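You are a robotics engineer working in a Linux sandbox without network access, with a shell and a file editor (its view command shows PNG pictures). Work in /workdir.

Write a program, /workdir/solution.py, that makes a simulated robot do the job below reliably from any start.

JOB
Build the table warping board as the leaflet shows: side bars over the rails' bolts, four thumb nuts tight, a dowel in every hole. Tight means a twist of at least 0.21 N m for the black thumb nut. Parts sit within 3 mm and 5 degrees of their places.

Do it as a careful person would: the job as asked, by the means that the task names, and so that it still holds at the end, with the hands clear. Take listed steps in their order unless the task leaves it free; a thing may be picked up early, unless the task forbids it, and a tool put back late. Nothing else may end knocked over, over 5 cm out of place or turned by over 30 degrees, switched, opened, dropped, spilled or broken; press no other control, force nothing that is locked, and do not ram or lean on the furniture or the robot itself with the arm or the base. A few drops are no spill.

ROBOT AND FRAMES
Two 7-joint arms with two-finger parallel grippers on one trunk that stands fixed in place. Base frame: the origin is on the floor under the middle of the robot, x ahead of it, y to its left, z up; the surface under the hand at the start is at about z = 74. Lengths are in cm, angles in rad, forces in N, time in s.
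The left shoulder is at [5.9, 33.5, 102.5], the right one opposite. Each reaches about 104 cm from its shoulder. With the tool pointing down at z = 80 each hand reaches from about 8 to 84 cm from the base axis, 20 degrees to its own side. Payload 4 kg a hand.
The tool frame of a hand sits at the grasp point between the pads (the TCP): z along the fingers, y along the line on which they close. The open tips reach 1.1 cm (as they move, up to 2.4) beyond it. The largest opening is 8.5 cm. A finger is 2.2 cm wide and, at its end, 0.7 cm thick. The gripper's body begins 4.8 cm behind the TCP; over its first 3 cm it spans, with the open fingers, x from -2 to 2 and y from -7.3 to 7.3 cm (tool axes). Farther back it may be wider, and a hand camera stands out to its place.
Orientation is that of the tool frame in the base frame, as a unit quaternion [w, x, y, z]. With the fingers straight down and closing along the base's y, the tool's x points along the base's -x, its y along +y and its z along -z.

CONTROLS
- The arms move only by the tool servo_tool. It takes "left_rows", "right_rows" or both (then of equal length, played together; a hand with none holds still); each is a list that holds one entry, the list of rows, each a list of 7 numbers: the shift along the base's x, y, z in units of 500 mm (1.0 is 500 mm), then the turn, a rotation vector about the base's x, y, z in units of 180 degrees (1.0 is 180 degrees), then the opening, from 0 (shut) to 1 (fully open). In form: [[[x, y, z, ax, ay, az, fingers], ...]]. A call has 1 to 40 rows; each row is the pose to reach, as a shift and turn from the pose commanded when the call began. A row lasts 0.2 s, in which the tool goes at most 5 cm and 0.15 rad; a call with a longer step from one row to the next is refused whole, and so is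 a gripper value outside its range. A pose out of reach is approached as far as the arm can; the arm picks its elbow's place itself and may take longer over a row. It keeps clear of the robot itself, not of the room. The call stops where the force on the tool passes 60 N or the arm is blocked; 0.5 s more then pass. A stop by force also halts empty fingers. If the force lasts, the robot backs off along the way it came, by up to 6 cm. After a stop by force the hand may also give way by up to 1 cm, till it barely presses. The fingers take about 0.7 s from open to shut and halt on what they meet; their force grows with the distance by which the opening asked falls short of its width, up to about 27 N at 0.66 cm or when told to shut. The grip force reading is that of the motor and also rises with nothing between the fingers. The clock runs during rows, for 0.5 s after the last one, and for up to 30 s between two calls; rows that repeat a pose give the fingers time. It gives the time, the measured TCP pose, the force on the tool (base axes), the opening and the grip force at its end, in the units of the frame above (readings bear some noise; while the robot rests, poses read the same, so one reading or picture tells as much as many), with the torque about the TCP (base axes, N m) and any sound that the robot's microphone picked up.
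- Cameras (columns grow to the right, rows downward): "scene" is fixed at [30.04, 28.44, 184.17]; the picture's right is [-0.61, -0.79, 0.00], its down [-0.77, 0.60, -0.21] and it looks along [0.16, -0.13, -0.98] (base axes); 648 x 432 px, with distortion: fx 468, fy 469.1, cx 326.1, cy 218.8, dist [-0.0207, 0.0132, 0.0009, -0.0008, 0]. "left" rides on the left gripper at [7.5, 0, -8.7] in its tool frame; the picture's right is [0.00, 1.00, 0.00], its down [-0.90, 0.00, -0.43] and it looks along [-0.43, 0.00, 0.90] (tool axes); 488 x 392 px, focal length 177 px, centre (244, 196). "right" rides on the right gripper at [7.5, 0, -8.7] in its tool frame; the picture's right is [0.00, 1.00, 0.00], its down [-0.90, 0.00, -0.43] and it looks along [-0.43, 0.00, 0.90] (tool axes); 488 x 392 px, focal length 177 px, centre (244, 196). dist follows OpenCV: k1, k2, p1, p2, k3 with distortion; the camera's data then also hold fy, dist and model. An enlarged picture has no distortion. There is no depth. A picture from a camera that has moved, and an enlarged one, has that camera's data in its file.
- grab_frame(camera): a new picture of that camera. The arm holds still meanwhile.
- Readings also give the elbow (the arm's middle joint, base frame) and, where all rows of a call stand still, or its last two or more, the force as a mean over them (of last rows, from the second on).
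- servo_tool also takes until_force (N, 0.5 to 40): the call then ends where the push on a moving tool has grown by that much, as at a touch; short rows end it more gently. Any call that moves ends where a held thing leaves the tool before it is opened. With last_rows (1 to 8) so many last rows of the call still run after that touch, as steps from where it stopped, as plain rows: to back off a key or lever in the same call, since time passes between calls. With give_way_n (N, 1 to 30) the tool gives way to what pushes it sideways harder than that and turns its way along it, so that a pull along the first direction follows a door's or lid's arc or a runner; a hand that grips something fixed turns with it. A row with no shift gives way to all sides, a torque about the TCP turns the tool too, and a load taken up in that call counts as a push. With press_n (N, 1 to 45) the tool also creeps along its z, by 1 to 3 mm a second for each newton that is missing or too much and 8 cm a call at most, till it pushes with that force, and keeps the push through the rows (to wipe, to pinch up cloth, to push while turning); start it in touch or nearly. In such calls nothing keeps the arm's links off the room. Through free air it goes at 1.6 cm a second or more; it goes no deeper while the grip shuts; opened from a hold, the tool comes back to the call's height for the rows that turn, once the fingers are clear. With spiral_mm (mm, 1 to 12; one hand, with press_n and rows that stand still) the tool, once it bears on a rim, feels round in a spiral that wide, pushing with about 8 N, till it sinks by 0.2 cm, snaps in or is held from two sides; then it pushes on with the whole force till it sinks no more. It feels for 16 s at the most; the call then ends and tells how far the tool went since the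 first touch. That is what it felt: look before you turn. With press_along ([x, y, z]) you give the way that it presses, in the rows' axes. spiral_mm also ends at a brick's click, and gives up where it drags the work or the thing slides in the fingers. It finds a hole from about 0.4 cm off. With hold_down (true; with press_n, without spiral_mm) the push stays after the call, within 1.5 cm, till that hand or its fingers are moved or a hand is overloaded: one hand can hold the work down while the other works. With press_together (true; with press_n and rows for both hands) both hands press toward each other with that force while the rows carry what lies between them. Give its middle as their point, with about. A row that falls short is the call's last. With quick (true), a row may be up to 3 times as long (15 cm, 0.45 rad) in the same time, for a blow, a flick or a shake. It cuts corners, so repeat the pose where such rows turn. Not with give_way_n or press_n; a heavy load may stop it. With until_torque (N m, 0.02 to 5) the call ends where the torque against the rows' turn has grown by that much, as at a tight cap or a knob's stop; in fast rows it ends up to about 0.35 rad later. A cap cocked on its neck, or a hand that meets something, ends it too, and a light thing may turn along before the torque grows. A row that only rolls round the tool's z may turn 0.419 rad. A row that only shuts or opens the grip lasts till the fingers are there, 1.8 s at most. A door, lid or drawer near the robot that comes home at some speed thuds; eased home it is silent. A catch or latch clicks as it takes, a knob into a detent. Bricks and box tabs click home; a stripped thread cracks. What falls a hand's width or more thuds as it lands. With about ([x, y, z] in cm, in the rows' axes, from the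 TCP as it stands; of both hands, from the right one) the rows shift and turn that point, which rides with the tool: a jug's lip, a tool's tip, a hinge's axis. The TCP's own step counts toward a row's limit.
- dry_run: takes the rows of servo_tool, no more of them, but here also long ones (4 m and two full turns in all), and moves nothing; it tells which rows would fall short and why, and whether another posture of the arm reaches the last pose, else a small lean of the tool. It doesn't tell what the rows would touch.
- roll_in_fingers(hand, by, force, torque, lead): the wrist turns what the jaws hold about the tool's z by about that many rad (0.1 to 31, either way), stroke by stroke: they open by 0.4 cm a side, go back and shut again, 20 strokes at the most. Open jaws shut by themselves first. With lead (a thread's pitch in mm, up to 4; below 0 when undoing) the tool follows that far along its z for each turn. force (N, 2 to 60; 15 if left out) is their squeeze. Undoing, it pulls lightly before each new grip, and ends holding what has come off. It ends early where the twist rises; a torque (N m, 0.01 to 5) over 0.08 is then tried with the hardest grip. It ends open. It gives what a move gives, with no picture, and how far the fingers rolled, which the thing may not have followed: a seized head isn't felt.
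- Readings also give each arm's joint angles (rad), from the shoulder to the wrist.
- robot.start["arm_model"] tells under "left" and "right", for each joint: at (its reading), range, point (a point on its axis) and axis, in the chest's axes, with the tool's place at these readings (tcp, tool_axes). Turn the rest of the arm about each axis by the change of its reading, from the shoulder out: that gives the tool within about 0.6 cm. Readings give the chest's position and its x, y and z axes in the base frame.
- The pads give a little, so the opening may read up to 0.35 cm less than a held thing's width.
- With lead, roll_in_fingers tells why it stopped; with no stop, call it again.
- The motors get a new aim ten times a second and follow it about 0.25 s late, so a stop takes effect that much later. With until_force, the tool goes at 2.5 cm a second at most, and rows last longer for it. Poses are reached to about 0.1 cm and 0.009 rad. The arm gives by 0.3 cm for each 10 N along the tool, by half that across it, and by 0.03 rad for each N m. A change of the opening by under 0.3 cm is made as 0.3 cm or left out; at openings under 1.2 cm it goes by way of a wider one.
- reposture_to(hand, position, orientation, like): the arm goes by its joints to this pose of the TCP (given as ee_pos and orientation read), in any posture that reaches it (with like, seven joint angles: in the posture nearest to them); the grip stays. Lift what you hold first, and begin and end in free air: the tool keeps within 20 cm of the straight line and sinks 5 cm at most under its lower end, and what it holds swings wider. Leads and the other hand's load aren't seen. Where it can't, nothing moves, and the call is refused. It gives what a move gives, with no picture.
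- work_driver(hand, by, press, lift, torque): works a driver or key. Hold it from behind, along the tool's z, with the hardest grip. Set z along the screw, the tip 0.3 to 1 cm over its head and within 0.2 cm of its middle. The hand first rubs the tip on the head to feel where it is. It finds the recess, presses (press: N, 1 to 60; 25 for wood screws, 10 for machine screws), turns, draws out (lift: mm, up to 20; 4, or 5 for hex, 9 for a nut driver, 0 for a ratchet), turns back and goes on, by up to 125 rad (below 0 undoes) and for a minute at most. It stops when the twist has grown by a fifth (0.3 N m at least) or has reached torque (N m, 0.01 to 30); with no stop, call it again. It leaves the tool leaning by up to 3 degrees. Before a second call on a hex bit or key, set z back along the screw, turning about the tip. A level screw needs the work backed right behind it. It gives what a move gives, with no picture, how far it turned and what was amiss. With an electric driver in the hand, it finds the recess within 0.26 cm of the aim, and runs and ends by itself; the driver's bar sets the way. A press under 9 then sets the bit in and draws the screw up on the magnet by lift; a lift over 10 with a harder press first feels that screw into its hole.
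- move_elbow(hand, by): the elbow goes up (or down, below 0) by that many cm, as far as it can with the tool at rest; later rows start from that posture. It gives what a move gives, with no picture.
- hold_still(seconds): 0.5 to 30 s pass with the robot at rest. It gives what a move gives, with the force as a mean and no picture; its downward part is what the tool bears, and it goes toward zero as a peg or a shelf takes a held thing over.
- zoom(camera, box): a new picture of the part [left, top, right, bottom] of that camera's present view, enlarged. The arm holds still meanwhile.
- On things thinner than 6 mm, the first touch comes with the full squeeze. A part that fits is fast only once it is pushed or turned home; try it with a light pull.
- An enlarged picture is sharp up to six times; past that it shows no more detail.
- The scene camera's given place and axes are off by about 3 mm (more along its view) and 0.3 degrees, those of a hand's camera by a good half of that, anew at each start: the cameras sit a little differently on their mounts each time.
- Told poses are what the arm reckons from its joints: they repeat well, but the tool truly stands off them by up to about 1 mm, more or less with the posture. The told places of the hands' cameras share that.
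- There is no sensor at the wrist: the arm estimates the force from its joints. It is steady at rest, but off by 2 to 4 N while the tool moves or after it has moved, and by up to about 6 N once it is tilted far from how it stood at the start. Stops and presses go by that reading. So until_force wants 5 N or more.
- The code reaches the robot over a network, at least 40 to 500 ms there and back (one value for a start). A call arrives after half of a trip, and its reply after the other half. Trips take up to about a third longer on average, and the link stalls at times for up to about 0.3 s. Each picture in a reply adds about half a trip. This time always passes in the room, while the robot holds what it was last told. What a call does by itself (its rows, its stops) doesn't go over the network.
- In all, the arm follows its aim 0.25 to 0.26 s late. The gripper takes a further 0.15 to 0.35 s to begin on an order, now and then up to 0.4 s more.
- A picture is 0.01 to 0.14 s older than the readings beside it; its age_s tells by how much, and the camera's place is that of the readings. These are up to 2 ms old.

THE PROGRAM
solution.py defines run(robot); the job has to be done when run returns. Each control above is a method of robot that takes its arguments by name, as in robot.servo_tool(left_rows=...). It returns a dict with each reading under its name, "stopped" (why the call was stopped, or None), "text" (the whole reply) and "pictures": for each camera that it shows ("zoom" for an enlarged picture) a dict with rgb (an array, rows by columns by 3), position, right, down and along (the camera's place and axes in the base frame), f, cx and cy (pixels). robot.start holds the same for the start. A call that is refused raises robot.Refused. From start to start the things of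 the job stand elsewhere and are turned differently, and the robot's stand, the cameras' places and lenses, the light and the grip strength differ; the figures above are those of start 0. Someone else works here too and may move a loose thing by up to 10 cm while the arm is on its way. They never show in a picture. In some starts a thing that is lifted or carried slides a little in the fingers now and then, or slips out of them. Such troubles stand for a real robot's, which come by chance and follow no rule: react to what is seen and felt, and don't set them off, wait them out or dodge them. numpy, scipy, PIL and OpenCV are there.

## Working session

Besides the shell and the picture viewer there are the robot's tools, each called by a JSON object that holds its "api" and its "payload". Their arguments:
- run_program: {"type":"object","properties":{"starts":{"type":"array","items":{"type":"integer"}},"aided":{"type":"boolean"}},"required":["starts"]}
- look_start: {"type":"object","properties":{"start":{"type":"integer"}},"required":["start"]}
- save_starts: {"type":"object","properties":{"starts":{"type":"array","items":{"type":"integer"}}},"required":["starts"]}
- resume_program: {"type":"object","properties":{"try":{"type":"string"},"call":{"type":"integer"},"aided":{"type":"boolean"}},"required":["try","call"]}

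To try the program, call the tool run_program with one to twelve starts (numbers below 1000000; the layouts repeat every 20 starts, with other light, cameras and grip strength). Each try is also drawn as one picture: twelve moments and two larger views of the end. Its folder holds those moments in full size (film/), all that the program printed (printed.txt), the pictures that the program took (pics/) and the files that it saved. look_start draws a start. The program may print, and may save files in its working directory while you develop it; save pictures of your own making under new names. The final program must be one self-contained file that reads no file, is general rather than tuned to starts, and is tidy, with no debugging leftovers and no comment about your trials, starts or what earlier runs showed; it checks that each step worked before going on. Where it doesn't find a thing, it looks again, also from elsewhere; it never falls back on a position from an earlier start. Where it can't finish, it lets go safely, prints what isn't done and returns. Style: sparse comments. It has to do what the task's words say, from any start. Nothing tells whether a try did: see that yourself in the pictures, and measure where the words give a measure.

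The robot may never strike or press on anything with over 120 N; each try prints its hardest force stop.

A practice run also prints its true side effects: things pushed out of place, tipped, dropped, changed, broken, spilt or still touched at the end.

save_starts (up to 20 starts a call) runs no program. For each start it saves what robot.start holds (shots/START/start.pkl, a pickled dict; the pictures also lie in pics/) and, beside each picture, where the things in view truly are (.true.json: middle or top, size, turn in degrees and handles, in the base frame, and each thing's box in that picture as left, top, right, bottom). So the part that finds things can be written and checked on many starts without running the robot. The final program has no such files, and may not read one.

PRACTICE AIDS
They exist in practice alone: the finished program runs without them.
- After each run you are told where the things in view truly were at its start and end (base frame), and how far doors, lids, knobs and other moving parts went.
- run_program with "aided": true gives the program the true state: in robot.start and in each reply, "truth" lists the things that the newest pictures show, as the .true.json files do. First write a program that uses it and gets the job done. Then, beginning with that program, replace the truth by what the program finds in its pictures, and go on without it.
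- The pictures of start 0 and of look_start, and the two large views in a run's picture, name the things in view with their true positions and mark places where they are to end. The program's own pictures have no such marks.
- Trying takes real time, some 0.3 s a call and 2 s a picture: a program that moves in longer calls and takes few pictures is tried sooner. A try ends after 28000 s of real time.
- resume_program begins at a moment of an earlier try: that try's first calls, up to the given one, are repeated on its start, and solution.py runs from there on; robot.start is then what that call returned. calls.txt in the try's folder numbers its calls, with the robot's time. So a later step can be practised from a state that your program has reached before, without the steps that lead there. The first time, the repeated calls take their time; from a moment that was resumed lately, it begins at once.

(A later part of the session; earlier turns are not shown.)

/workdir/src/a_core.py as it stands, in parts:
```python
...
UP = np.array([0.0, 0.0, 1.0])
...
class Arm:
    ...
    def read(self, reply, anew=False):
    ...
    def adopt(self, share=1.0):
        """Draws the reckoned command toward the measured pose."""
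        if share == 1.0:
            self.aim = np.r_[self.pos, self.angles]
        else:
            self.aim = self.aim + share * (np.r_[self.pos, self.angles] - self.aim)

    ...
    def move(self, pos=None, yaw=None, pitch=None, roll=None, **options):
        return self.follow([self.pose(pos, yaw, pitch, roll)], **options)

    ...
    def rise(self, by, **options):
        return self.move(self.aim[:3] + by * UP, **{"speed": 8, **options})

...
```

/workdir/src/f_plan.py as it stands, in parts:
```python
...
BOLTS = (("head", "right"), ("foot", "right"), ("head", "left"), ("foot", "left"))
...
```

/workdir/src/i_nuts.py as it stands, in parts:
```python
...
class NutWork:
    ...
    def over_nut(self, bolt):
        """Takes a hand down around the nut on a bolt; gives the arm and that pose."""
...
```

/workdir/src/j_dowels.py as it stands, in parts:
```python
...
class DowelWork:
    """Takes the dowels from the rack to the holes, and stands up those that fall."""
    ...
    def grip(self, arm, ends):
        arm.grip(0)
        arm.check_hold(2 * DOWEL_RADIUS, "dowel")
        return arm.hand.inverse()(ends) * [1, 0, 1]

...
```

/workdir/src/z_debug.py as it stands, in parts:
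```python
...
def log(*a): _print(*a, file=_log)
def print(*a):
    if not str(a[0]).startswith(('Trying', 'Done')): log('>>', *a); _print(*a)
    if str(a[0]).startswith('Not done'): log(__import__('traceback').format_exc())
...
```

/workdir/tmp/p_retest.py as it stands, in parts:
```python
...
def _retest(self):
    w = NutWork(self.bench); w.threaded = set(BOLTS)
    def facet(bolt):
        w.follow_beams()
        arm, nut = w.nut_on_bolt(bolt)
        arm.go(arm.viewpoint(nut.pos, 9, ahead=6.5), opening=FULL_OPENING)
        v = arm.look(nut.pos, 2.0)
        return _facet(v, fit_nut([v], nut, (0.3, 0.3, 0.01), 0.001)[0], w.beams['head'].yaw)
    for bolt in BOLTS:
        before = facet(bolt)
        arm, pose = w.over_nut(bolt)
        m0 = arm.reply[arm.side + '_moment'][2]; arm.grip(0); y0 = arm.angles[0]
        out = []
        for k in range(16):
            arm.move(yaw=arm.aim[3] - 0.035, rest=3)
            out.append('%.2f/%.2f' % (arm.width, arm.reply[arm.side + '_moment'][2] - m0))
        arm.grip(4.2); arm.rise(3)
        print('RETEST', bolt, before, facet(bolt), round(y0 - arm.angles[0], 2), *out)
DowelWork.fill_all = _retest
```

```bash
cd /workdir && cat src/a_core.py
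```

```text
"""Builds the table warping board: rails, side bars, thumb nuts, dowels. Lengths in cm, angles in rad."""
import functools
import itertools
from collections import namedtuple

import cv2
import numpy as np
from scipy import ndimage
from scipy.optimize import least_squares
from scipy.spatial.distance import cdist
from scipy.spatial.transform import Rotation

PI = np.pi
UP = np.array([0.0, 0.0, 1.0])
FULL_OPENING = 8.5
UPPER_ARM, FOREARM, WRIST_LENGTH = 42.1, 31.4, 31.0
PARKING = {"left": (32, 60, 108), "right": (34, -45, 108)}
EASY_POSTURE = [0.0, 0.2, 0.0, 1.6, 0.0, 1.3, 0.0]
CAMERA_PLACE = np.array([7.5, 0.0, -8.8])
CAMERA_AXES = Rotation.from_euler("y", -0.4445).as_matrix() @ np.array([[0, -1, 0], [1, 0, 0], [0, 0, 1.0]])


class Trouble(Exception):
    """A step did not work out as it should."""


def wrap(angle, period=2 * PI):
    return (angle + period / 2) % period - period / 2


def unit(angle):
    return np.array([np.cos(angle), np.sin(angle), 0.0])


def normalised(vectors):
    return vectors / np.maximum(np.linalg.norm(vectors, axis=-1, keepdims=True), 1e-9)


def about_z(angle):
    return Rotation.from_euler("z", angle).as_matrix()


def at_height(point, z):
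    return np.array([point[0], point[1], z], float)


def tool_axes(angles):
    """Axes of a tool that points down at angles (yaw, pitch, roll) = 0."""
    return Rotation.from_euler("ZYX", angles).as_matrix() @ np.diag([-1.0, 1.0, -1.0])


def tool_angles(axes, near_yaw):
    yaw, pitch, roll = Rotation.from_matrix(axes @ np.diag([-1.0, 1.0, -1.0])).as_euler("ZYX")
    return np.array([near_yaw + wrap(yaw - near_yaw), pitch, roll])


def circle(count):
    return np.array([unit(angle) for angle in np.linspace(0, 2 * PI, count, endpoint=False)])


def plane_grid(centre, half, step):
    """Points of a level patch; rows run along x and columns along y."""
    half = np.broadcast_to(half, 2)
    x, y = np.meshgrid(*(np.arange(-h, h + 1e-6, step) for h in half), indexing="ij")
    return np.stack([x, y, 0 * x], -1) + centre


def apart(a, b):
    """Level distance."""
    return np.linalg.norm(np.asarray(a)[..., :2] - np.asarray(b)[..., :2], axis=-1)


def tip_depth(opening):
    """How far the fingertips reach beyond the TCP."""
    return np.interp(opening, [2.0, 3.4, 4.6, 6.0, 8.5], [2.41, 2.3, 2.16, 1.9, 1.07])


def facing(point, distance, angles, ahead=1.5):
    """The tool pose that has the point that far beyond the TCP and a little toward the camera."""
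    return np.r_[point - tool_axes(angles) @ [ahead, 0, distance], angles]


def unclipped(rgb):
    """Restores the red of brightly lit wood where the picture cuts it off."""
    red, green, blue = np.moveaxis(np.asarray(rgb, np.float32), -1, 0)
    lost = np.maximum(green * ((green + 4) / (blue + 4)) ** 0.75 - red, 0)
    return np.dstack([red + np.clip((red - 246) / 6, 0, 1) * lost, green, blue])


class Pose:
    def __init__(self, pos, axes):
        self.pos, self.axes = np.array(pos, float), np.array(axes, float)

    @classmethod
    def flat(cls, pos, yaw):
        return cls(pos, about_z(yaw))

    def __call__(self, points):
        return self.pos + np.asarray(points, float) @ self.axes.T

    def __mul__(self, other):
        return Pose(self(other.pos), self.axes @ other.axes)

    def inverse(self):
        return Pose(-self.pos @ self.axes, self.axes.T)

    def nudged(self, change):
        return self * Pose(change[:3], Rotation.from_rotvec(change[3:]).as_matrix())

    @property
    def yaw(self):
        return np.arctan2(self.axes[1, 0], self.axes[0, 0])

    @property
    def tilt(self):
        return np.arccos(min(abs(self.axes[2, 2]), 1.0))


class View:
    """A picture of a hand camera with the tool pose that it was taken from."""

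    def __init__(self, picture, tcp, mount):
        self.rgb = unclipped(picture["rgb"])
        self.f = picture["f"]
        self.centre = np.array([picture["cx"], picture["cy"]])
        left, _, right = np.linalg.svd(np.stack([picture[k] for k in ("right", "down", "along")], 1))
        self.tool = left @ right @ CAMERA_AXES.T
        self.tcp = np.array(tcp, float)
        self.set_mount(mount)

    def set_mount(self, mount):
        self.origin = self.tcp + self.tool @ (CAMERA_PLACE + mount[:3])
        self.axes = self.tool @ Rotation.from_rotvec(mount[3:]).as_matrix() @ CAMERA_AXES

    def project(self, points):
        local = (np.asarray(points, float) - self.origin) @ self.axes
        return self.centre + self.f * local[..., :2] / np.maximum(local[..., 2:], 1e-3)

    def rays(self, pixels):
        flat = (np.asarray(pixels, float) - self.centre) / self.f
        return np.concatenate([flat, np.ones_like(flat[..., :1])], -1) @ self.axes.T

    def on_plane(self, pixels, z):
        rays = self.rays(pixels)
        return self.origin + rays * ((z - self.origin[2]) / rays[..., 2])[..., None]

    def sample(self, points, image=None):
        """Colours where the points fall in the picture; NaN outside it."""
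        pixels = (self.project(points) - 0.5).astype(np.float32)
        image = self.rgb if image is None else image
        return cv2.remap(image, pixels[..., 0], pixels[..., 1], cv2.INTER_LINEAR, borderValue=(np.nan,) * 4)

    def in_front(self, points):
        """Whether the points lie in the part of the picture that the gripper leaves free."""
        local = (points - self.origin) @ self.axes
        return local[..., 1] < 0.13 * local[..., 2]

    def patch(self, z, step, half=45):
        """A level grid over what the picture shows."""
        width, height = self.rgb.shape[1::-1]
        return plane_grid(self.on_plane([width / 2, height / 3], z), min(half * 200 / self.f + 4, half), step)


class Arm:
    def __init__(self, robot, side):
        self.robot, self.side = robot, side
        model = robot.start["arm_model"][side]
        self.shoulder = np.array(robot.start["chest position"]) + np.array(model["point"][1])
        self.partner, self.calibrated = None, False
        self.roll_sign = -np.sign(np.dot(model["axis"][6], model["tool_axes"][2]))
        self.lens = robot.start["pictures"].get(side) or robot.grab_frame(camera=side)["pictures"][side]
        self.mount = np.zeros(6)
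        self.read(robot.start, anew=True)
        self.opening = min(self.width, FULL_OPENING)
        self.adopt()

    def read(self, reply, anew=False):
        self.pos = np.array(reply[self.side + "_ee_pos"], float)
        w, x, y, z = reply[self.side + "_orientation"]
        self.axes = Rotation.from_quat([x, y, z, w]).as_matrix()
        self.width = reply[self.side + "_gripper_width"]
        self.joints = np.array(reply[self.side + "_joint angles"], float)
        near_yaw = self.easy_yaw(self.pos) + self.roll_sign * self.joints[6] if anew else self.angles[0]
        self.angles = tool_angles(self.axes, near_yaw)
        self.reply = reply

    def adopt(self, share=1.0):
        """Draws the reckoned command toward the measured pose."""
        if share == 1.0:
            self.aim = np.r_[self.pos, self.angles]
        else:
            self.aim = self.aim + share * (np.r_[self.pos, self.angles] - self.aim)

    def easy_yaw(self, point):
        """The yaw at which the last joint is in the middle of its range."""
        return PI + np.arctan2(point[1] - self.shoulder[1], point[0] - self.shoulder[0])

    def yaw_near(self, point, yaw, period=2 * PI):
        easy = self.easy_yaw(point)
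        return easy + wrap(yaw - easy, period)

    def reach_margin(self, point, angles=(0, 0, 0)):
        wrist = np.asarray(point, float) - WRIST_LENGTH * tool_axes(angles)[:, 2]
        span = np.linalg.norm(wrist - self.shoulder, axis=-1)
        return np.minimum(span - 24.5, 72.0 - span)

    def at_ease(self, pose):
        """Whether a pose is in reach with the elbow up, and the wrist bent down and off its stops."""
        axes = tool_axes(pose[3:])
        way = pose[:3] - WRIST_LENGTH * axes[:, 2] - self.shoulder
        span = np.linalg.norm(way)
        if not 24.8 < span < 71.7:
            return False
        dip = np.arccos((span ** 2 + FOREARM ** 2 - UPPER_ARM ** 2) / (2 * FOREARM * span)) - np.arcsin(way[2] / span)
        along, _, over = Rotation.from_euler("ZY", [np.arctan2(way[1], way[0]), dip]).as_matrix().T @ axes
        return over[2] < -0.2 and along[2] > -0.32 and abs(np.arctan2(along[1], along[0])) < 2.6

    def can_work(self, pose, height):
        """Whether the arm can come down to a pose from that height, clear of the trunk and of its partner."""
        wrist = pose[:3] - WRIST_LENGTH * tool_axes(pose[3:])[:, 2]
        return (abs(pose[3] - self.easy_yaw(pose)) < 2.3 and wrist[0] > 15
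                and apart(wrist, PARKING[self.partner.side]) > 15
                and self.at_ease(pose) and self.at_ease(np.r_[pose[:2], height, pose[3:]]))

    def can_turn(self, start, end):
        """Whether the wrist stays at ease between two tilted poses."""
        return max(abs(start[4]), abs(end[4])) < 0.35 or all(map(self.at_ease, np.linspace(start, end, 7)[1:-1]))

    def effort(self, pose):
        """Small where the wrist is at ease and the hand on its own side."""
        return 0.03 * abs(pose[3] - self.easy_yaw(pose)) + 0.005 * abs(pose[1] - self.shoulder[1])

    def pose_for(self, goal, held, near_yaw=None):
        """The pose that brings a held thing to its goal."""
        hand = goal * held.inverse()
        return np.r_[hand.pos, tool_angles(hand.axes, self.aim[3] if near_yaw is None else near_yaw)]

    def pose(self, pos=None, yaw=None, pitch=None, roll=None):
        pose = self.aim.copy()
        if pos is not None:
            pose[:3] = pos
        if yaw is not None:
            pose[3:] = yaw, 0.0, 0.0
        if pitch is not None:
            pose[4] = pitch
        if roll is not None:
            pose[5] = roll
        return pose

    def play(self, poses, **options):
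        """One servo call through the poses, one a row."""
        start = tool_axes(self.aim[3:])
        rows = [[*((pose[:3] - self.aim[:3]) / 50),
                 *(Rotation.from_matrix(tool_axes(pose[3:]) @ start.T).as_rotvec() / PI),
                 self.opening / FULL_OPENING] for pose in poses]
        reply = self.robot.servo_tool(**{self.side + "_rows": [np.array(rows).tolist()]}, **options)
        self.read(reply)
        self.aim = np.array(poses[-1], float)
        miss = np.r_[self.pos, self.angles] - self.aim
        arrived = not reply["stopped"] and np.linalg.norm(miss[:3]) < 0.6 and np.abs(miss[3:]).max() < 0.06
        self.adopt(0.15 if arrived and "press_n" not in options else 1.0)
        return arrived

    def follow(self, waypoints, speed=18.0, opening=None, rest=0, **options):
        """Straight legs through the waypoints; tells whether the last one was reached."""
        if opening is not None:
            self.opening = float(np.clip(opening, 0, FULL_OPENING))
        poses, last = [], self.aim
        for target in waypoints:
            step = target - last
            count = max(np.linalg.norm(step[:3]) / (0.2 * speed), np.abs(step[3:]).sum() / 0.14, 1)
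            count = int(np.ceil(count - 1e-6))
            poses += [last + step * (k + 1) / count for k in range(count)]
            last = target
        poses += [last] * rest
        while poses:
            count = 1
            while (count < min(40, len(poses)) and np.abs(poses[count][:3] - self.aim[:3]).max() < 48
                   and np.abs(poses[count][3:] - self.aim[3:]).sum() < 3.0):
                count += 1
            if not self.play(poses[:count], **options):
                return False
            poses = poses[count:]
        return True

    def move(self, pos=None, yaw=None, pitch=None, roll=None, **options):
        return self.follow([self.pose(pos, yaw, pitch, roll)], **options)

    def settle(self, target, points=((0, 0, 0),), tolerance=0.04, **options):
        """Comes at a pose afresh until friction leaves these points of the tool's frame close to their places."""
        self.go(target, **options)
        wanted = Pose(target[:3], tool_axes(target[3:]))(points)
        for count in range(8):
            if apart(self.hand(points), wanted).max() < tolerance * (1 + count / 6):
                break
            aim = self.aim + 0.3 * (target - np.r_[self.pos, self.angles])
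            self.play([aim + [0.2, 0.2, 0.4, 0.03, 0, 0]] * 2 + [aim])
        log("settled", count, apart(self.hand(points), wanted).max().round(3))

    def route(self, target, height):
        """Up to the height, across and down."""
        start, end = self.aim.copy(), target.copy()
        start[2], end[2] = max(start[2], height), max(end[2], height)
        legs = zip((self.aim, start, end), (start, end, target))
        return [b for a, b in legs if np.abs(b - a).max() > 1e-6] or [target]

    def unwind(self):
        """Takes the joints back to an easy posture, high over the table."""
        place = np.array([40, self.shoulder[1], 112])
        for _ in range(4):
            relief = -0.1 * self.roll_sign * self.joints[6]
            yaw = self.aim[3] + self.easy_yaw(place) - self.easy_yaw(self.pos) + 4 * relief
            if self.follow(self.route(self.pose(place, yaw), 96)):
                break
            self.follow([self.aim + [0, 0, 0.5, relief, 0, 0]])
        self.read(self.robot.reposture_to(hand=self.side, position=place.tolist(), orientation=[0, 1, 0, 0],
                                          like=EASY_POSTURE), anew=True)
        self.adopt()
        log("unwound", self.joints)

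    def fly(self, target, height, **options):
        """Goes to a pose by way of a height; where its joints have wound up, the arm first takes them back."""
        shoulder, wrist, bend = np.abs(self.joints[[0, 2]]).max(), abs(self.joints[4]), self.joints[5]
        if height and not self.holds and (shoulder > 1.9 or wrist > 1.6 or bend < 0.15):
            self.unwind()
        arrived = self.follow(self.route(target, height), **options)
        if height and not arrived and not self.reply["stopped"] and self.at_ease(target):
            self.unwind()
            arrived = self.follow(self.route(target, height), **options)
        return arrived

    def park(self):
        place = PARKING[self.side]
        if np.linalg.norm(self.pos - place) > 6:
            self.fly(self.pose(place, PI), 100)
        if np.linalg.norm(self.pos - place) > 10:
            raise Trouble(f"the {self.side} arm cannot get out of the way")

    def travel(self, target, height, **options):
        """Only one arm works at a time."""
        self.partner.park()
        return self.fly(target, height, **options)

    def grip(self, opening):
        self.move(opening=opening)

    @property
    def hand(self):
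        return Pose(self.pos, self.axes)

    @property
    def holds(self):
        return self.width > self.opening + 0.5

    def go(self, target, height=0.0, **options):
        if not self.travel(target, height, **options):
            raise Trouble(f"the {self.side} hand fell short ({self.reply['stopped'] or 'out of reach'})")

    def lower(self, place, speed=1.5, force=6):
        """Goes down to a place or height unless a touch stops it twice in one spot; gives the height that is left."""
        place = at_height(self.aim, place) if np.isscalar(place) else place
        for _ in range(4):
            before = self.pos[2]
            if self.move(place, speed=speed, until_force=force) or before - self.pos[2] < 0.12:
                break
        return self.pos[2] - place[2]

    def rise(self, by, **options):
        return self.move(self.aim[:3] + by * UP, **{"speed": 8, **options})

    def check_hold(self, width, name):
        if abs(self.width - width) > 0.4 or "left the tool" in (self.reply.get("stopped") or ""):
            raise Trouble(f"the {name} is not in the fingers")

    def viewpoint(self, point, distance, yaw=None, ahead=1.5):
        """The most upright pose within reach that has the point in plain view, that far beyond the TCP."""
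        yaw = self.easy_yaw(point) if yaw is None else yaw
        poses = [facing(point, distance, (yaw, pitch, 0), ahead) for pitch in (0, 0.15, -0.15, 0.3, -0.3, 0.45, 0.6)]
        return max(poses, key=lambda pose: min(self.reach_margin(pose[:3], pose[3:]), 0.5))

    def look(self, points=None, margin=0.0):
        """A picture, enlarged around the points where they are given."""
        if points is None:
            return View(self.robot.grab_frame(camera=self.side)["pictures"][self.side], self.pos, self.mount)
        points = (np.reshape(points, (-1, 1, 3)) + margin * circle(8)).reshape(-1, 3)
        local = (self.hand.inverse()(points) - CAMERA_PLACE) @ CAMERA_AXES
        pixels = [self.lens["cx"], self.lens["cy"]] + self.lens["f"] * local[:, :2] / np.maximum(local[:, 2:], 1.0)
        half = np.array(self.lens["rgb"].shape[1::-1]) / 2
        low, high = np.clip(pixels.min(0), 0, 2 * half), np.clip(pixels.max(0), 0, 2 * half)
        size = half * np.clip(np.max((high - low) / (2 * half)), 1 / 6, 0.99)
        middle = np.clip((low + high) / 2, size, 2 * half - size)
        reply = self.robot.zoom(camera=self.side, box=np.r_[middle - size, middle + size].tolist())
        return View(reply["pictures"]["zoom"], self.pos, self.mount)
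```

```bash
cd /workdir && cat > tmp/rd.py <<'E'
import glob,re,sys
import numpy as np
for d in sorted(glob.glob('runs/0[45]*_start*')):
    try: L=open(d+'/log.txt').read().split('\n')
    except: continue
    out=[];cur=[]
    for i,l in enumerate(L):
        if l.startswith('rolled'):
            p=l.split(); prev=L[i-1]
            st=re.search(r'strokes: (\d+)',prev); why='T' if 'twist' in prev else 'S' if 'slip' in prev else '-'
            t=re.search(r'\[(\d+)\]',prev)
            if why!='-': cur.append(f"{why}{float(p[1]):.2f}/{st and st.group(1)}@{p[2]}")
            if int(p[3])>=2 or int(p[4])>=6: out.append(' '.join(cur)); cur=[]
    if out: print(d[5:], ' | '.join(out))
E
python3 tmp/rd.py | cut -c1-260 | tail -32
```

```text
041_start227 T1.99/3@37.7 T0.79/2@38.5 | T0.72/2@0.7 T0.80/2@1.5 | T2.34/4@38.0 T0.19/2@38.2 | T2.76/3@38.5 T0.21/2@38.7 | T2.72/4@38.4 T0.37/2@38.8
041_start231 T1.94/3@37.6 T0.38/2@38.0 | T2.16/3@37.9 T0.02/2@37.9 | T2.69/3@38.4 T0.04/2@38.4 | T2.08/3@37.8 T0.04/2@37.8
041_start302 T2.88/3@38.6 T0.38/2@39.0 | T0.66/2@0.7 T0.04/2@0.7 | T0.66/2@0.7 T0.04/2@0.7 | T0.66/2@0.7 T0.04/2@0.7 | T3.00/3@38.7 T1.15/2@39.9 | T0.66/2@0.7 T0.56/2@1.2 | T2.41/4@38.1 T0.04/2@38.1
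041_start305 T2.72/3@38.4 T0.19/2@38.6 | T2.41/4@38.1 T0.19/2@38.3 | T2.71/3@38.4 T0.19/2@38.6 | T2.86/3@38.6 T0.37/2@38.9
049_start414 T2.43/3@38.1 T0.19/2@38.3 | T1.26/3@1.3 T0.65/2@1.9 | T1.26/3@1.3 T0.02/2@1.3 | T2.69/3@38.4 T0.04/2@38.4 | T2.71/3@38.4 T0.04/2@38.4 | T2.43/3@38.1 T0.38/2@38.5
049_start457 T2.13/3@37.8 T0.38/2@38.2 | T1.26/3@1.3 T0.00/2@1.3 | T1.26/3@1.3 T0.02/2@1.3 | T2.34/3@38.0 T0.04/2@38.1 | T2.63/3@38.3 T0.19/2@38.5 | T2.18/3@37.9 T0.02/2@37.9
049_start493 T2.69/3@38.4 T0.04/2@38.4 | T2.69/3@38.4 T0.02/2@38.4 | T2.76/3@38.5 T0.38/2@38.8 | T2.41/4@38.1 T0.04/2@38.1
049_start520 T2.30/3@38.0 T0.04/2@38.0 | T2.53/3@38.2 T0.17/2@38.4 | T2.57/3@38.3 T0.02/2@38.3 | T2.41/3@38.1 T0.04/2@38.1
050_start438 T1.99/3@37.7 T0.80/2@38.5 | T1.26/3@1.3 T0.04/2@1.3 | T2.71/3@38.4 T0.30/2@38.7 | T2.29/3@38.0 T0.04/2@38.0 | T2.86/3@38.6 T0.72/2@39.3
050_start442 T2.72/3@38.4 T0.02/2@38.4 | T2.27/3@38.0 T0.00/2@38.0 | T2.44/3@38.1 T0.04/2@38.2 | T2.43/3@38.1 T0.30/2@38.4
050_start444 T2.72/3@38.4 T0.04/2@38.5 | T1.26/3@1.3 T0.04/2@1.3 | T1.81/3@37.5 T0.38/2@37.9 | T2.57/3@38.3 T0.02/2@38.3 | T2.18/3@37.9 T0.02/2@37.9
050_start450 T2.81/3@38.5 T0.19/2@38.7 | T2.41/3@38.1 T0.04/2@38.1 | T2.34/3@38.0 T0.31/2@38.4 | T2.41/3@38.1 T0.51/2@38.6
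050_start491 T2.88/3@38.6 T0.37/2@38.9 | T2.39/3@38.1 T0.38/2@38.5 | T2.69/3@38.4 T0.04/2@38.4 | T2.41/3@38.1 T0.30/2@38.4
050_start503 T2.72/3@38.4 T0.37/2@38.8 | S1.83/3@37.5 T0.38/2@37.9 T0.56/2@38.5 | T2.71/3@38.4 T0.21/2@38.6 | T2.36/3@38.1 T0.04/2@43.2
050_start516 T2.44/4@38.1 T0.37/2@38.5 | T0.98/2@1.0 T0.21/2@1.2 | T2.79/3@38.5 T4.73/5@43.2 | T2.77/3@38.5 T0.84/2@39.3 | T2.88/3@38.6 T0.84/2@39.4
050_start537 T2.37/3@38.1 T0.31/2@38.4 | T1.26/3@1.3 T0.04/2@1.3 | T2.34/4@38.0 T0.19/2@38.2 | T2.69/3@38.4 T0.04/2@38.4 | T2.41/3@38.1 T0.19/2@38.3
051_start401 T2.69/3@38.4 T0.04/2@38.4 | T2.02/3@2.0 T0.02/2@2.0 | T2.34/3@38.0 T0.19/2@38.2 | T2.30/3@38.0 T0.04/2@38.0 | T2.30/3@38.0 T0.02/2@38.0
051_start406 T2.25/3@38.0 T0.04/2@38.0 | T2.36/3@38.1 T0.04/2@38.1 | T2.29/3@38.0 T0.04/2@38.0 | T2.25/3@38.0 T0.02/2@38.0
051_start409 T1.80/3@37.5 T0.30/2@37.8 | T2.51/3@38.2 T0.02/2@38.2 | T2.69/3@38.4 T0.04/2@38.4 | T3.02/3@38.7 T0.02/2@38.7
051_start412 T2.37/3@38.1 T0.37/2@38.4 | T2.41/3@38.1 T0.19/2@38.3 | T2.69/4@38.4 T0.02/2@38.4 | T2.41/4@38.1 T0.04/2@38.1
053_start400 T2.72/3@38.4 T0.04/2@38.5 | T2.11/3@37.8 T0.02/2@37.8 | T2.46/3@38.2 T0.04/2@38.2 | T3.00/3@38.7 T0.02/2@38.7
053_start473 T2.37/3@38.1 T0.02/2@38.1 | T1.89/3@1.9 T0.04/2@1.9 | T2.16/3@37.9 T0.00/2@37.9 | T2.11/3@37.8 T0.02/2@37.8 | T2.18/3@37.9 T0.02/2@37.9
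053_start498 T2.97/3@38.7 T0.79/2@39.5 | T1.26/3@1.3 T0.02/2@1.3 | T2.69/3@38.4 T0.19/2@38.6 | T2.69/3@38.4 T0.19/2@38.6 | T3.02/3@38.7 T1.03/2@39.7
053_start499 T2.48/4@38.2 T0.02/2@38.2 | T0.96/2@1.0 T0.19/2@1.2 | T2.41/3@38.1 T0.19/2@38.3 | T2.16/3@37.9 T0.04/2@37.9 | T3.02/3@38.7 T0.02/2@38.7
053_start507 T2.15/3@37.8 T0.02/2@37.9 | T1.26/3@1.3 T0.04/2@1.3 | T2.22/3@37.9 T0.02/2@37.9 | T1.83/3@37.5 T0.30/2@37.8 | T2.29/3@38.0 T0.02/2@38.0
053_start533 T2.29/3@38.0 T0.04/2@38.0 | T2.36/3@38.1 T0.04/2@38.1 | T2.53/3@38.2 T0.02/2@38.2 | T2.18/3@37.9 T0.02/2@37.9
053_start535 T2.72/3@38.4 T0.21/2@38.6 | T2.41/3@38.1 T0.19/2@38.3 | T2.69/3@38.4 T0.21/2@38.6 | T1.92/3@37.6 T1.05/2@38.7
053_start539 T1.97/3@37.7 T0.38/2@38.1 | T1.26/3@1.3 T0.04/2@1.3 | T2.39/4@38.1 T0.04/2@38.1 | T2.57/3@38.3 T0.02/2@38.3 | T2.41/4@38.1 T0.04/2@38.1
```

```bash
cd /workdir && cat > tmp/rd2.py <<'E'
import glob,re,collections
C=collections.Counter()
for d in sorted(glob.glob('runs/0[45]*_start*')):
    try: L=open(d+'/log.txt').read().split('\n')
    except: continue
    for i,l in enumerate(L):
        if l.startswith('rolled'):
            prev=L[i-1]
            if 'stopped' not in prev:
                C[prev[prev.find(']',prev.find(' j '))+1:][:80]]+=1
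for k,v in C.most_common(20): print(v,k)
E
python3 tmp/rd2.py; grep -n -B1 "^rolled" runs/053_start473/log.txt | cut -c1-200 | head -30; sed -n 60,75p runs/053_start473/calls.txt | cut -c1-200
```

```text
665  fingers rolled: 5.096 strokes: 3
120  fingers rolled: 5.096 strokes: 2
275-  [347] r [50.47 -1.07 79.87] [172.5  -0.1   0.2] F [0.5 2.1 1.6] M [-0.36, 0.2, -0.01] w 4.2 j [ 0.6  0.8 -0.   1.4  0.   0.9 -0.8] fingers rolled: 5.096 strokes: 3
276:rolled 5.096 5.1 0 0 [ 0.04 -0.06 -0.09]
--
278-  [372] r [50.3  -1.06 79.78] [172.7  -0.1   0.4] F [0.2 2.2 0.3] M [-0.31, 0.16, 0.01] w 3.92 j [ 0.6  0.8  0.   1.5 -0.   0.9 -0.7] fingers rolled: 5.096 strokes: 3
279:rolled 5.096 10.2 0 0 [-0.13 -0.05 -0.18]
--
281-  [398] r [50.38 -0.97 79.68] [173.1  -0.2  -0.1] F [ 0.8  1.6 -0.1] M [-0.4, 0.21, 0.0] w 4.2 j [ 0.6  0.8  0.   1.5 -0.   0.9 -0.7] fingers rolled: 5.096 strokes: 3
282:rolled 5.096 15.3 0 0 [-0.05  0.04 -0.28]
--
284-  [423] r [50.36 -0.95 79.64] [172.9  -0.2  -0.2] F [0.1 1.  0.8] M [-0.24, 0.1, 0.1] w 3.92 j [ 0.6  0.8  0.   1.5 -0.1  0.9 -0.7] fingers rolled: 5.096 strokes: 3
285:rolled 5.096 20.4 0 0 [-0.07  0.06 -0.32]
--
287-  [448] r [50.53 -1.02 79.56] [172.4  -0.3   0.1] F [1.4 0.1 0.9] M [0.04, 0.31, 0.11] w 4.2 j [ 0.7  0.8  0.1  1.4 -0.1  0.9 -0.7] fingers rolled: 5.096 strokes: 3
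288:rolled 5.096 25.5 0 0 [ 0.1  -0.01 -0.4 ]
--
290-  [473] r [50.31 -0.99 79.43] [172.8  -0.4  -0.3] F [ 0.9  1.  -1.1] M [-0.33, 0.25, 0.04] w 3.92 j [ 0.6  0.8  0.1  1.5 -0.1  0.9 -0.7] fingers rolled: 5.096 strokes: 3
291:rolled 5.096 30.6 0 0 [-0.12  0.02 -0.53]
--
293-  [498] r [50.49 -1.11 79.44] [172.7  -0.1   0.1] F [1.6 0.6 0.4] M [-0.06, 0.41, 0.03] w 4.2 j [ 0.7  0.8  0.1  1.5 -0.1  0.9 -0.7] fingers rolled: 5.096 strokes: 3
294:rolled 5.096 35.7 0 0 [ 0.06 -0.1  -0.52]
--
296-  [519] r [50.29 -1.   79.35] [193.    0.3  -0.3] F [1.3 1.8 1.3] M [-0.39, 0.32, -0.01] w 3.92 j [ 0.6  0.8 -0.   1.5  0.   0.8 -0.4] fingers rolled: 2.374 strokes: 3 stopped: the twist at the wr
297:rolled 2.374 38.1 1 0 [-0.14  0.01 -0.61]
--
299-  [534] r [50.42 -1.06 79.36] [280.7   0.1   0.1] F [0.5 0.7 1.7] M [-0.21, 0.15, 0.04] w 3.92 j [ 0.4  0.9 -0.4  1.4  0.4  0.9  0.8] fingers rolled: 0.017 strokes: 2 stopped: the twist at the wri
300:rolled 0.017 38.1 2 0 [-0.01 -0.05 -0.6 ]
--
330-  [587] l [50.37 -1.27 79.29] [141.4   0.1  -0. ] F [-1.   0.3  0.6] M [-0.15, -0.16, -0.03] w 4.2 j [ 0.5  0.9 -0.3  1.4  0.3  0.9 -0.2] fingers rolled: 1.885 strokes: 3 stopped: the twist at the
331:rolled 1.885 1.9 1 0 [-0.06 -0.05 -0.01]
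--
60 97.7 s servo_tool
61 101.3 s servo_tool
62 101.4 s zoom
63 104.3 s servo_tool
64 104.4 s zoom
65 108.1 s servo_tool
66 108.2 s zoom
67 110.3 s servo_tool
68 112.2 s servo_tool
69 113.2 s servo_tool
70 121.8 s servo_tool
71 122.8 s servo_tool
72 122.8 s zoom
73 123.9 s servo_tool
74 125.1 s servo_tool
75 126.3 s servo_tool
```

```bash
cd /workdir && python3 - <<'E'
s=open('tmp/p_retest.py').read()
s=s[:s.index("    for bolt in BOLTS:")]
s+='''    for bolt in BOLTS:
        out = [float(facet(bolt)[0])]
        arm, pose = w.over_nut(bolt)
        arm.move(yaw=pose[3] - 1.5); arm.grip(0); arm.move(pose[:3] + 0.02 * UP, pose[3]); arm.grip(4.2); arm.rise(3)
        out.append(float(facet(bolt)[0]))
        for T in (0.1, 0.16, 0.21, 0.27, 0.33, 0.33, 0.4):
            arm, pose = w.over_nut(bolt)
            r = self.bench.robot.roll_in_fingers(hand=arm.side, by=2.5 if T < 0.3 else 1.0, force=15, lead=1, torque=T)
            arm.read(r, anew=True); arm.adopt(); arm.opening = arm.width
            arm.rise(3, opening=4.2)
            out.append('| T%.2f %s %.2f: %.1f' % (T, 'T' if 'twist' in (r['stopped'] or '') else r['stopped'], r.get('fingers rolled', -1), facet(bolt)[0]))
        print('RETEST', bolt, *out, np.degrees(w.beams['head'].yaw).round(1))
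DowelWork.fill_all = _retest
'''
open('tmp/p_ramp.py','w').write(s)
E
./mk 53.473 413 tmp/p_ramp.py; ls runs/053_start473 | grep -v '^v[0-9]' | head -3
```

```text
calls.txt
film
film.png
```

{"api": "resume_program", "payload": {"try": "053_start473", "call": 413, "aided": true}}

```text
start 473: the program ran to its end; ended at 2614 s after 598 calls; force stops 0; side effects: none; picture: runs/058_start473/film.png
truly, at the start (base frame, cm): head rail middle [50.5, 11.8, 75.7], turned -91.0 degrees; foot rail middle [45.0, 42.8, 76.3], turned -4.0 degrees; side bar middle [45.6, 49.8, 75.8], turned -94.0 degrees; side bar middle [46.1, 56.7, 75.8], turned -94.0 degrees; birch dowel middle [39.5, -10.7, 80.3], turned -90.0 degrees; birch dowel middle [39.5, -15.2, 80.3], turned -90.0 degrees; birch dowel middle [39.5, -19.7, 80.3], turned -90.0 degrees; birch dowel middle [39.5, -24.2, 80.3], turned -90.0 degrees; birch dowel middle [44.0, -10.7, 80.3], turned -90.0 degrees; birch dowel middle [44.0, -15.2, 80.3], turned -90.0 degrees; birch dowel middle [44.0, -19.7, 80.3], turned -90.0 degrees; birch dowel middle [44.0, -24.2, 80.3], turned -90.0 degrees; birch dowel middle [48.5, -10.7, 80.3], turned -90.0 degrees; birch dowel middle [48.5, -15.2, 80.3], turned -90.0 degrees; birch dowel middle [48.5, -19.7, 80.3], turned -90.0 degrees; birch dowel middle [48.5, -24.2, 80.3], turned -90.0 degrees
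truly, at the end (base frame, cm): head rail middle [49.5, 14.7, 75.7], turned -92.0 degrees; foot rail middle [25.6, 15.4, 75.7], turned -92.0 degrees; side bar middle [37.1, -0.9, 75.2], turned -91.0 degrees; side bar middle [38.0, 31.1, 75.2], turned -91.0 degrees; birch dowel middle [39.5, -10.7, 80.3], turned -90.0 degrees; birch dowel middle [39.5, -15.2, 80.3], turned -90.0 degrees; birch dowel middle [39.5, -19.7, 80.3], turned -90.0 degrees; birch dowel middle [39.5, -24.2, 80.3], turned -90.0 degrees; birch dowel middle [44.0, -10.7, 80.3], turned -90.0 degrees; birch dowel middle [44.0, -15.2, 80.3], turned -90.0 degrees; birch dowel middle [44.0, -19.7, 80.3], turned -90.0 degrees; birch dowel middle [44.0, -24.2, 80.3], turned -90.0 degrees; birch dowel middle [48.5, -10.7, 80.3], turned -90.0 degrees; birch dowel middle [48.5, -15.2, 80.3], turned -90.0 degrees; birch dowel middle [48.5, -19.7, 80.3], turned -90.0 degrees; birch dowel middle [48.5, -24.2, 80.3], turned -90.0 degrees
RETEST ('head', 'right') 2.3 9.7 | T0.10 T 0.66: -3.0 | T0.16 T 0.04: -12.6 | T0.21 T 0.04: 14.1 | T0.27 T 0.04: 11.5 | T0.33 T 0.04: 7.3 | T0.33 T 0.21: 9.5 | T0.40 T 0.44: -7.2 -91.8
RETEST ('foot', 'right') -8.7 -12.9 | T0.10 T 0.56: -1.5 | T0.16 T 0.04: -9.6 | T0.21 T 0.02: -14.3 | T0.27 T 0.04: -1.7 | T0.33 T 0.04: -3.5 | T0.33 T 0.04: -6.0 | T0.40 T 0.19: -9.0 -92.3
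RETEST ('head', 'left') -11.4 13.9 | T0.10 T 0.54: -4.1 | T0.16 T 0.04: -12.9 | T0.21 T 0.04: 12.1 | T0.27 T 0.26: 3.7 | T0.33 T 0.04: 0.1 | T0.33 T 0.77: 7.7 | T0.40 T 0.02: 6.5 -92.0
RETEST ('foot', 'left') -1.8 -6.0 | T0.10 T 0.73: 1.5 | T0.16 T 0.04: -7.2 | T0.21 T 0.04: -14.1 | T0.27 T 0.04: 4.8 | T0.33 T 0.02: -10.8 | T0.33 T 0.19: -13.4 | T0.40 T 0.19: 14.8 -91.5
dowels done
```

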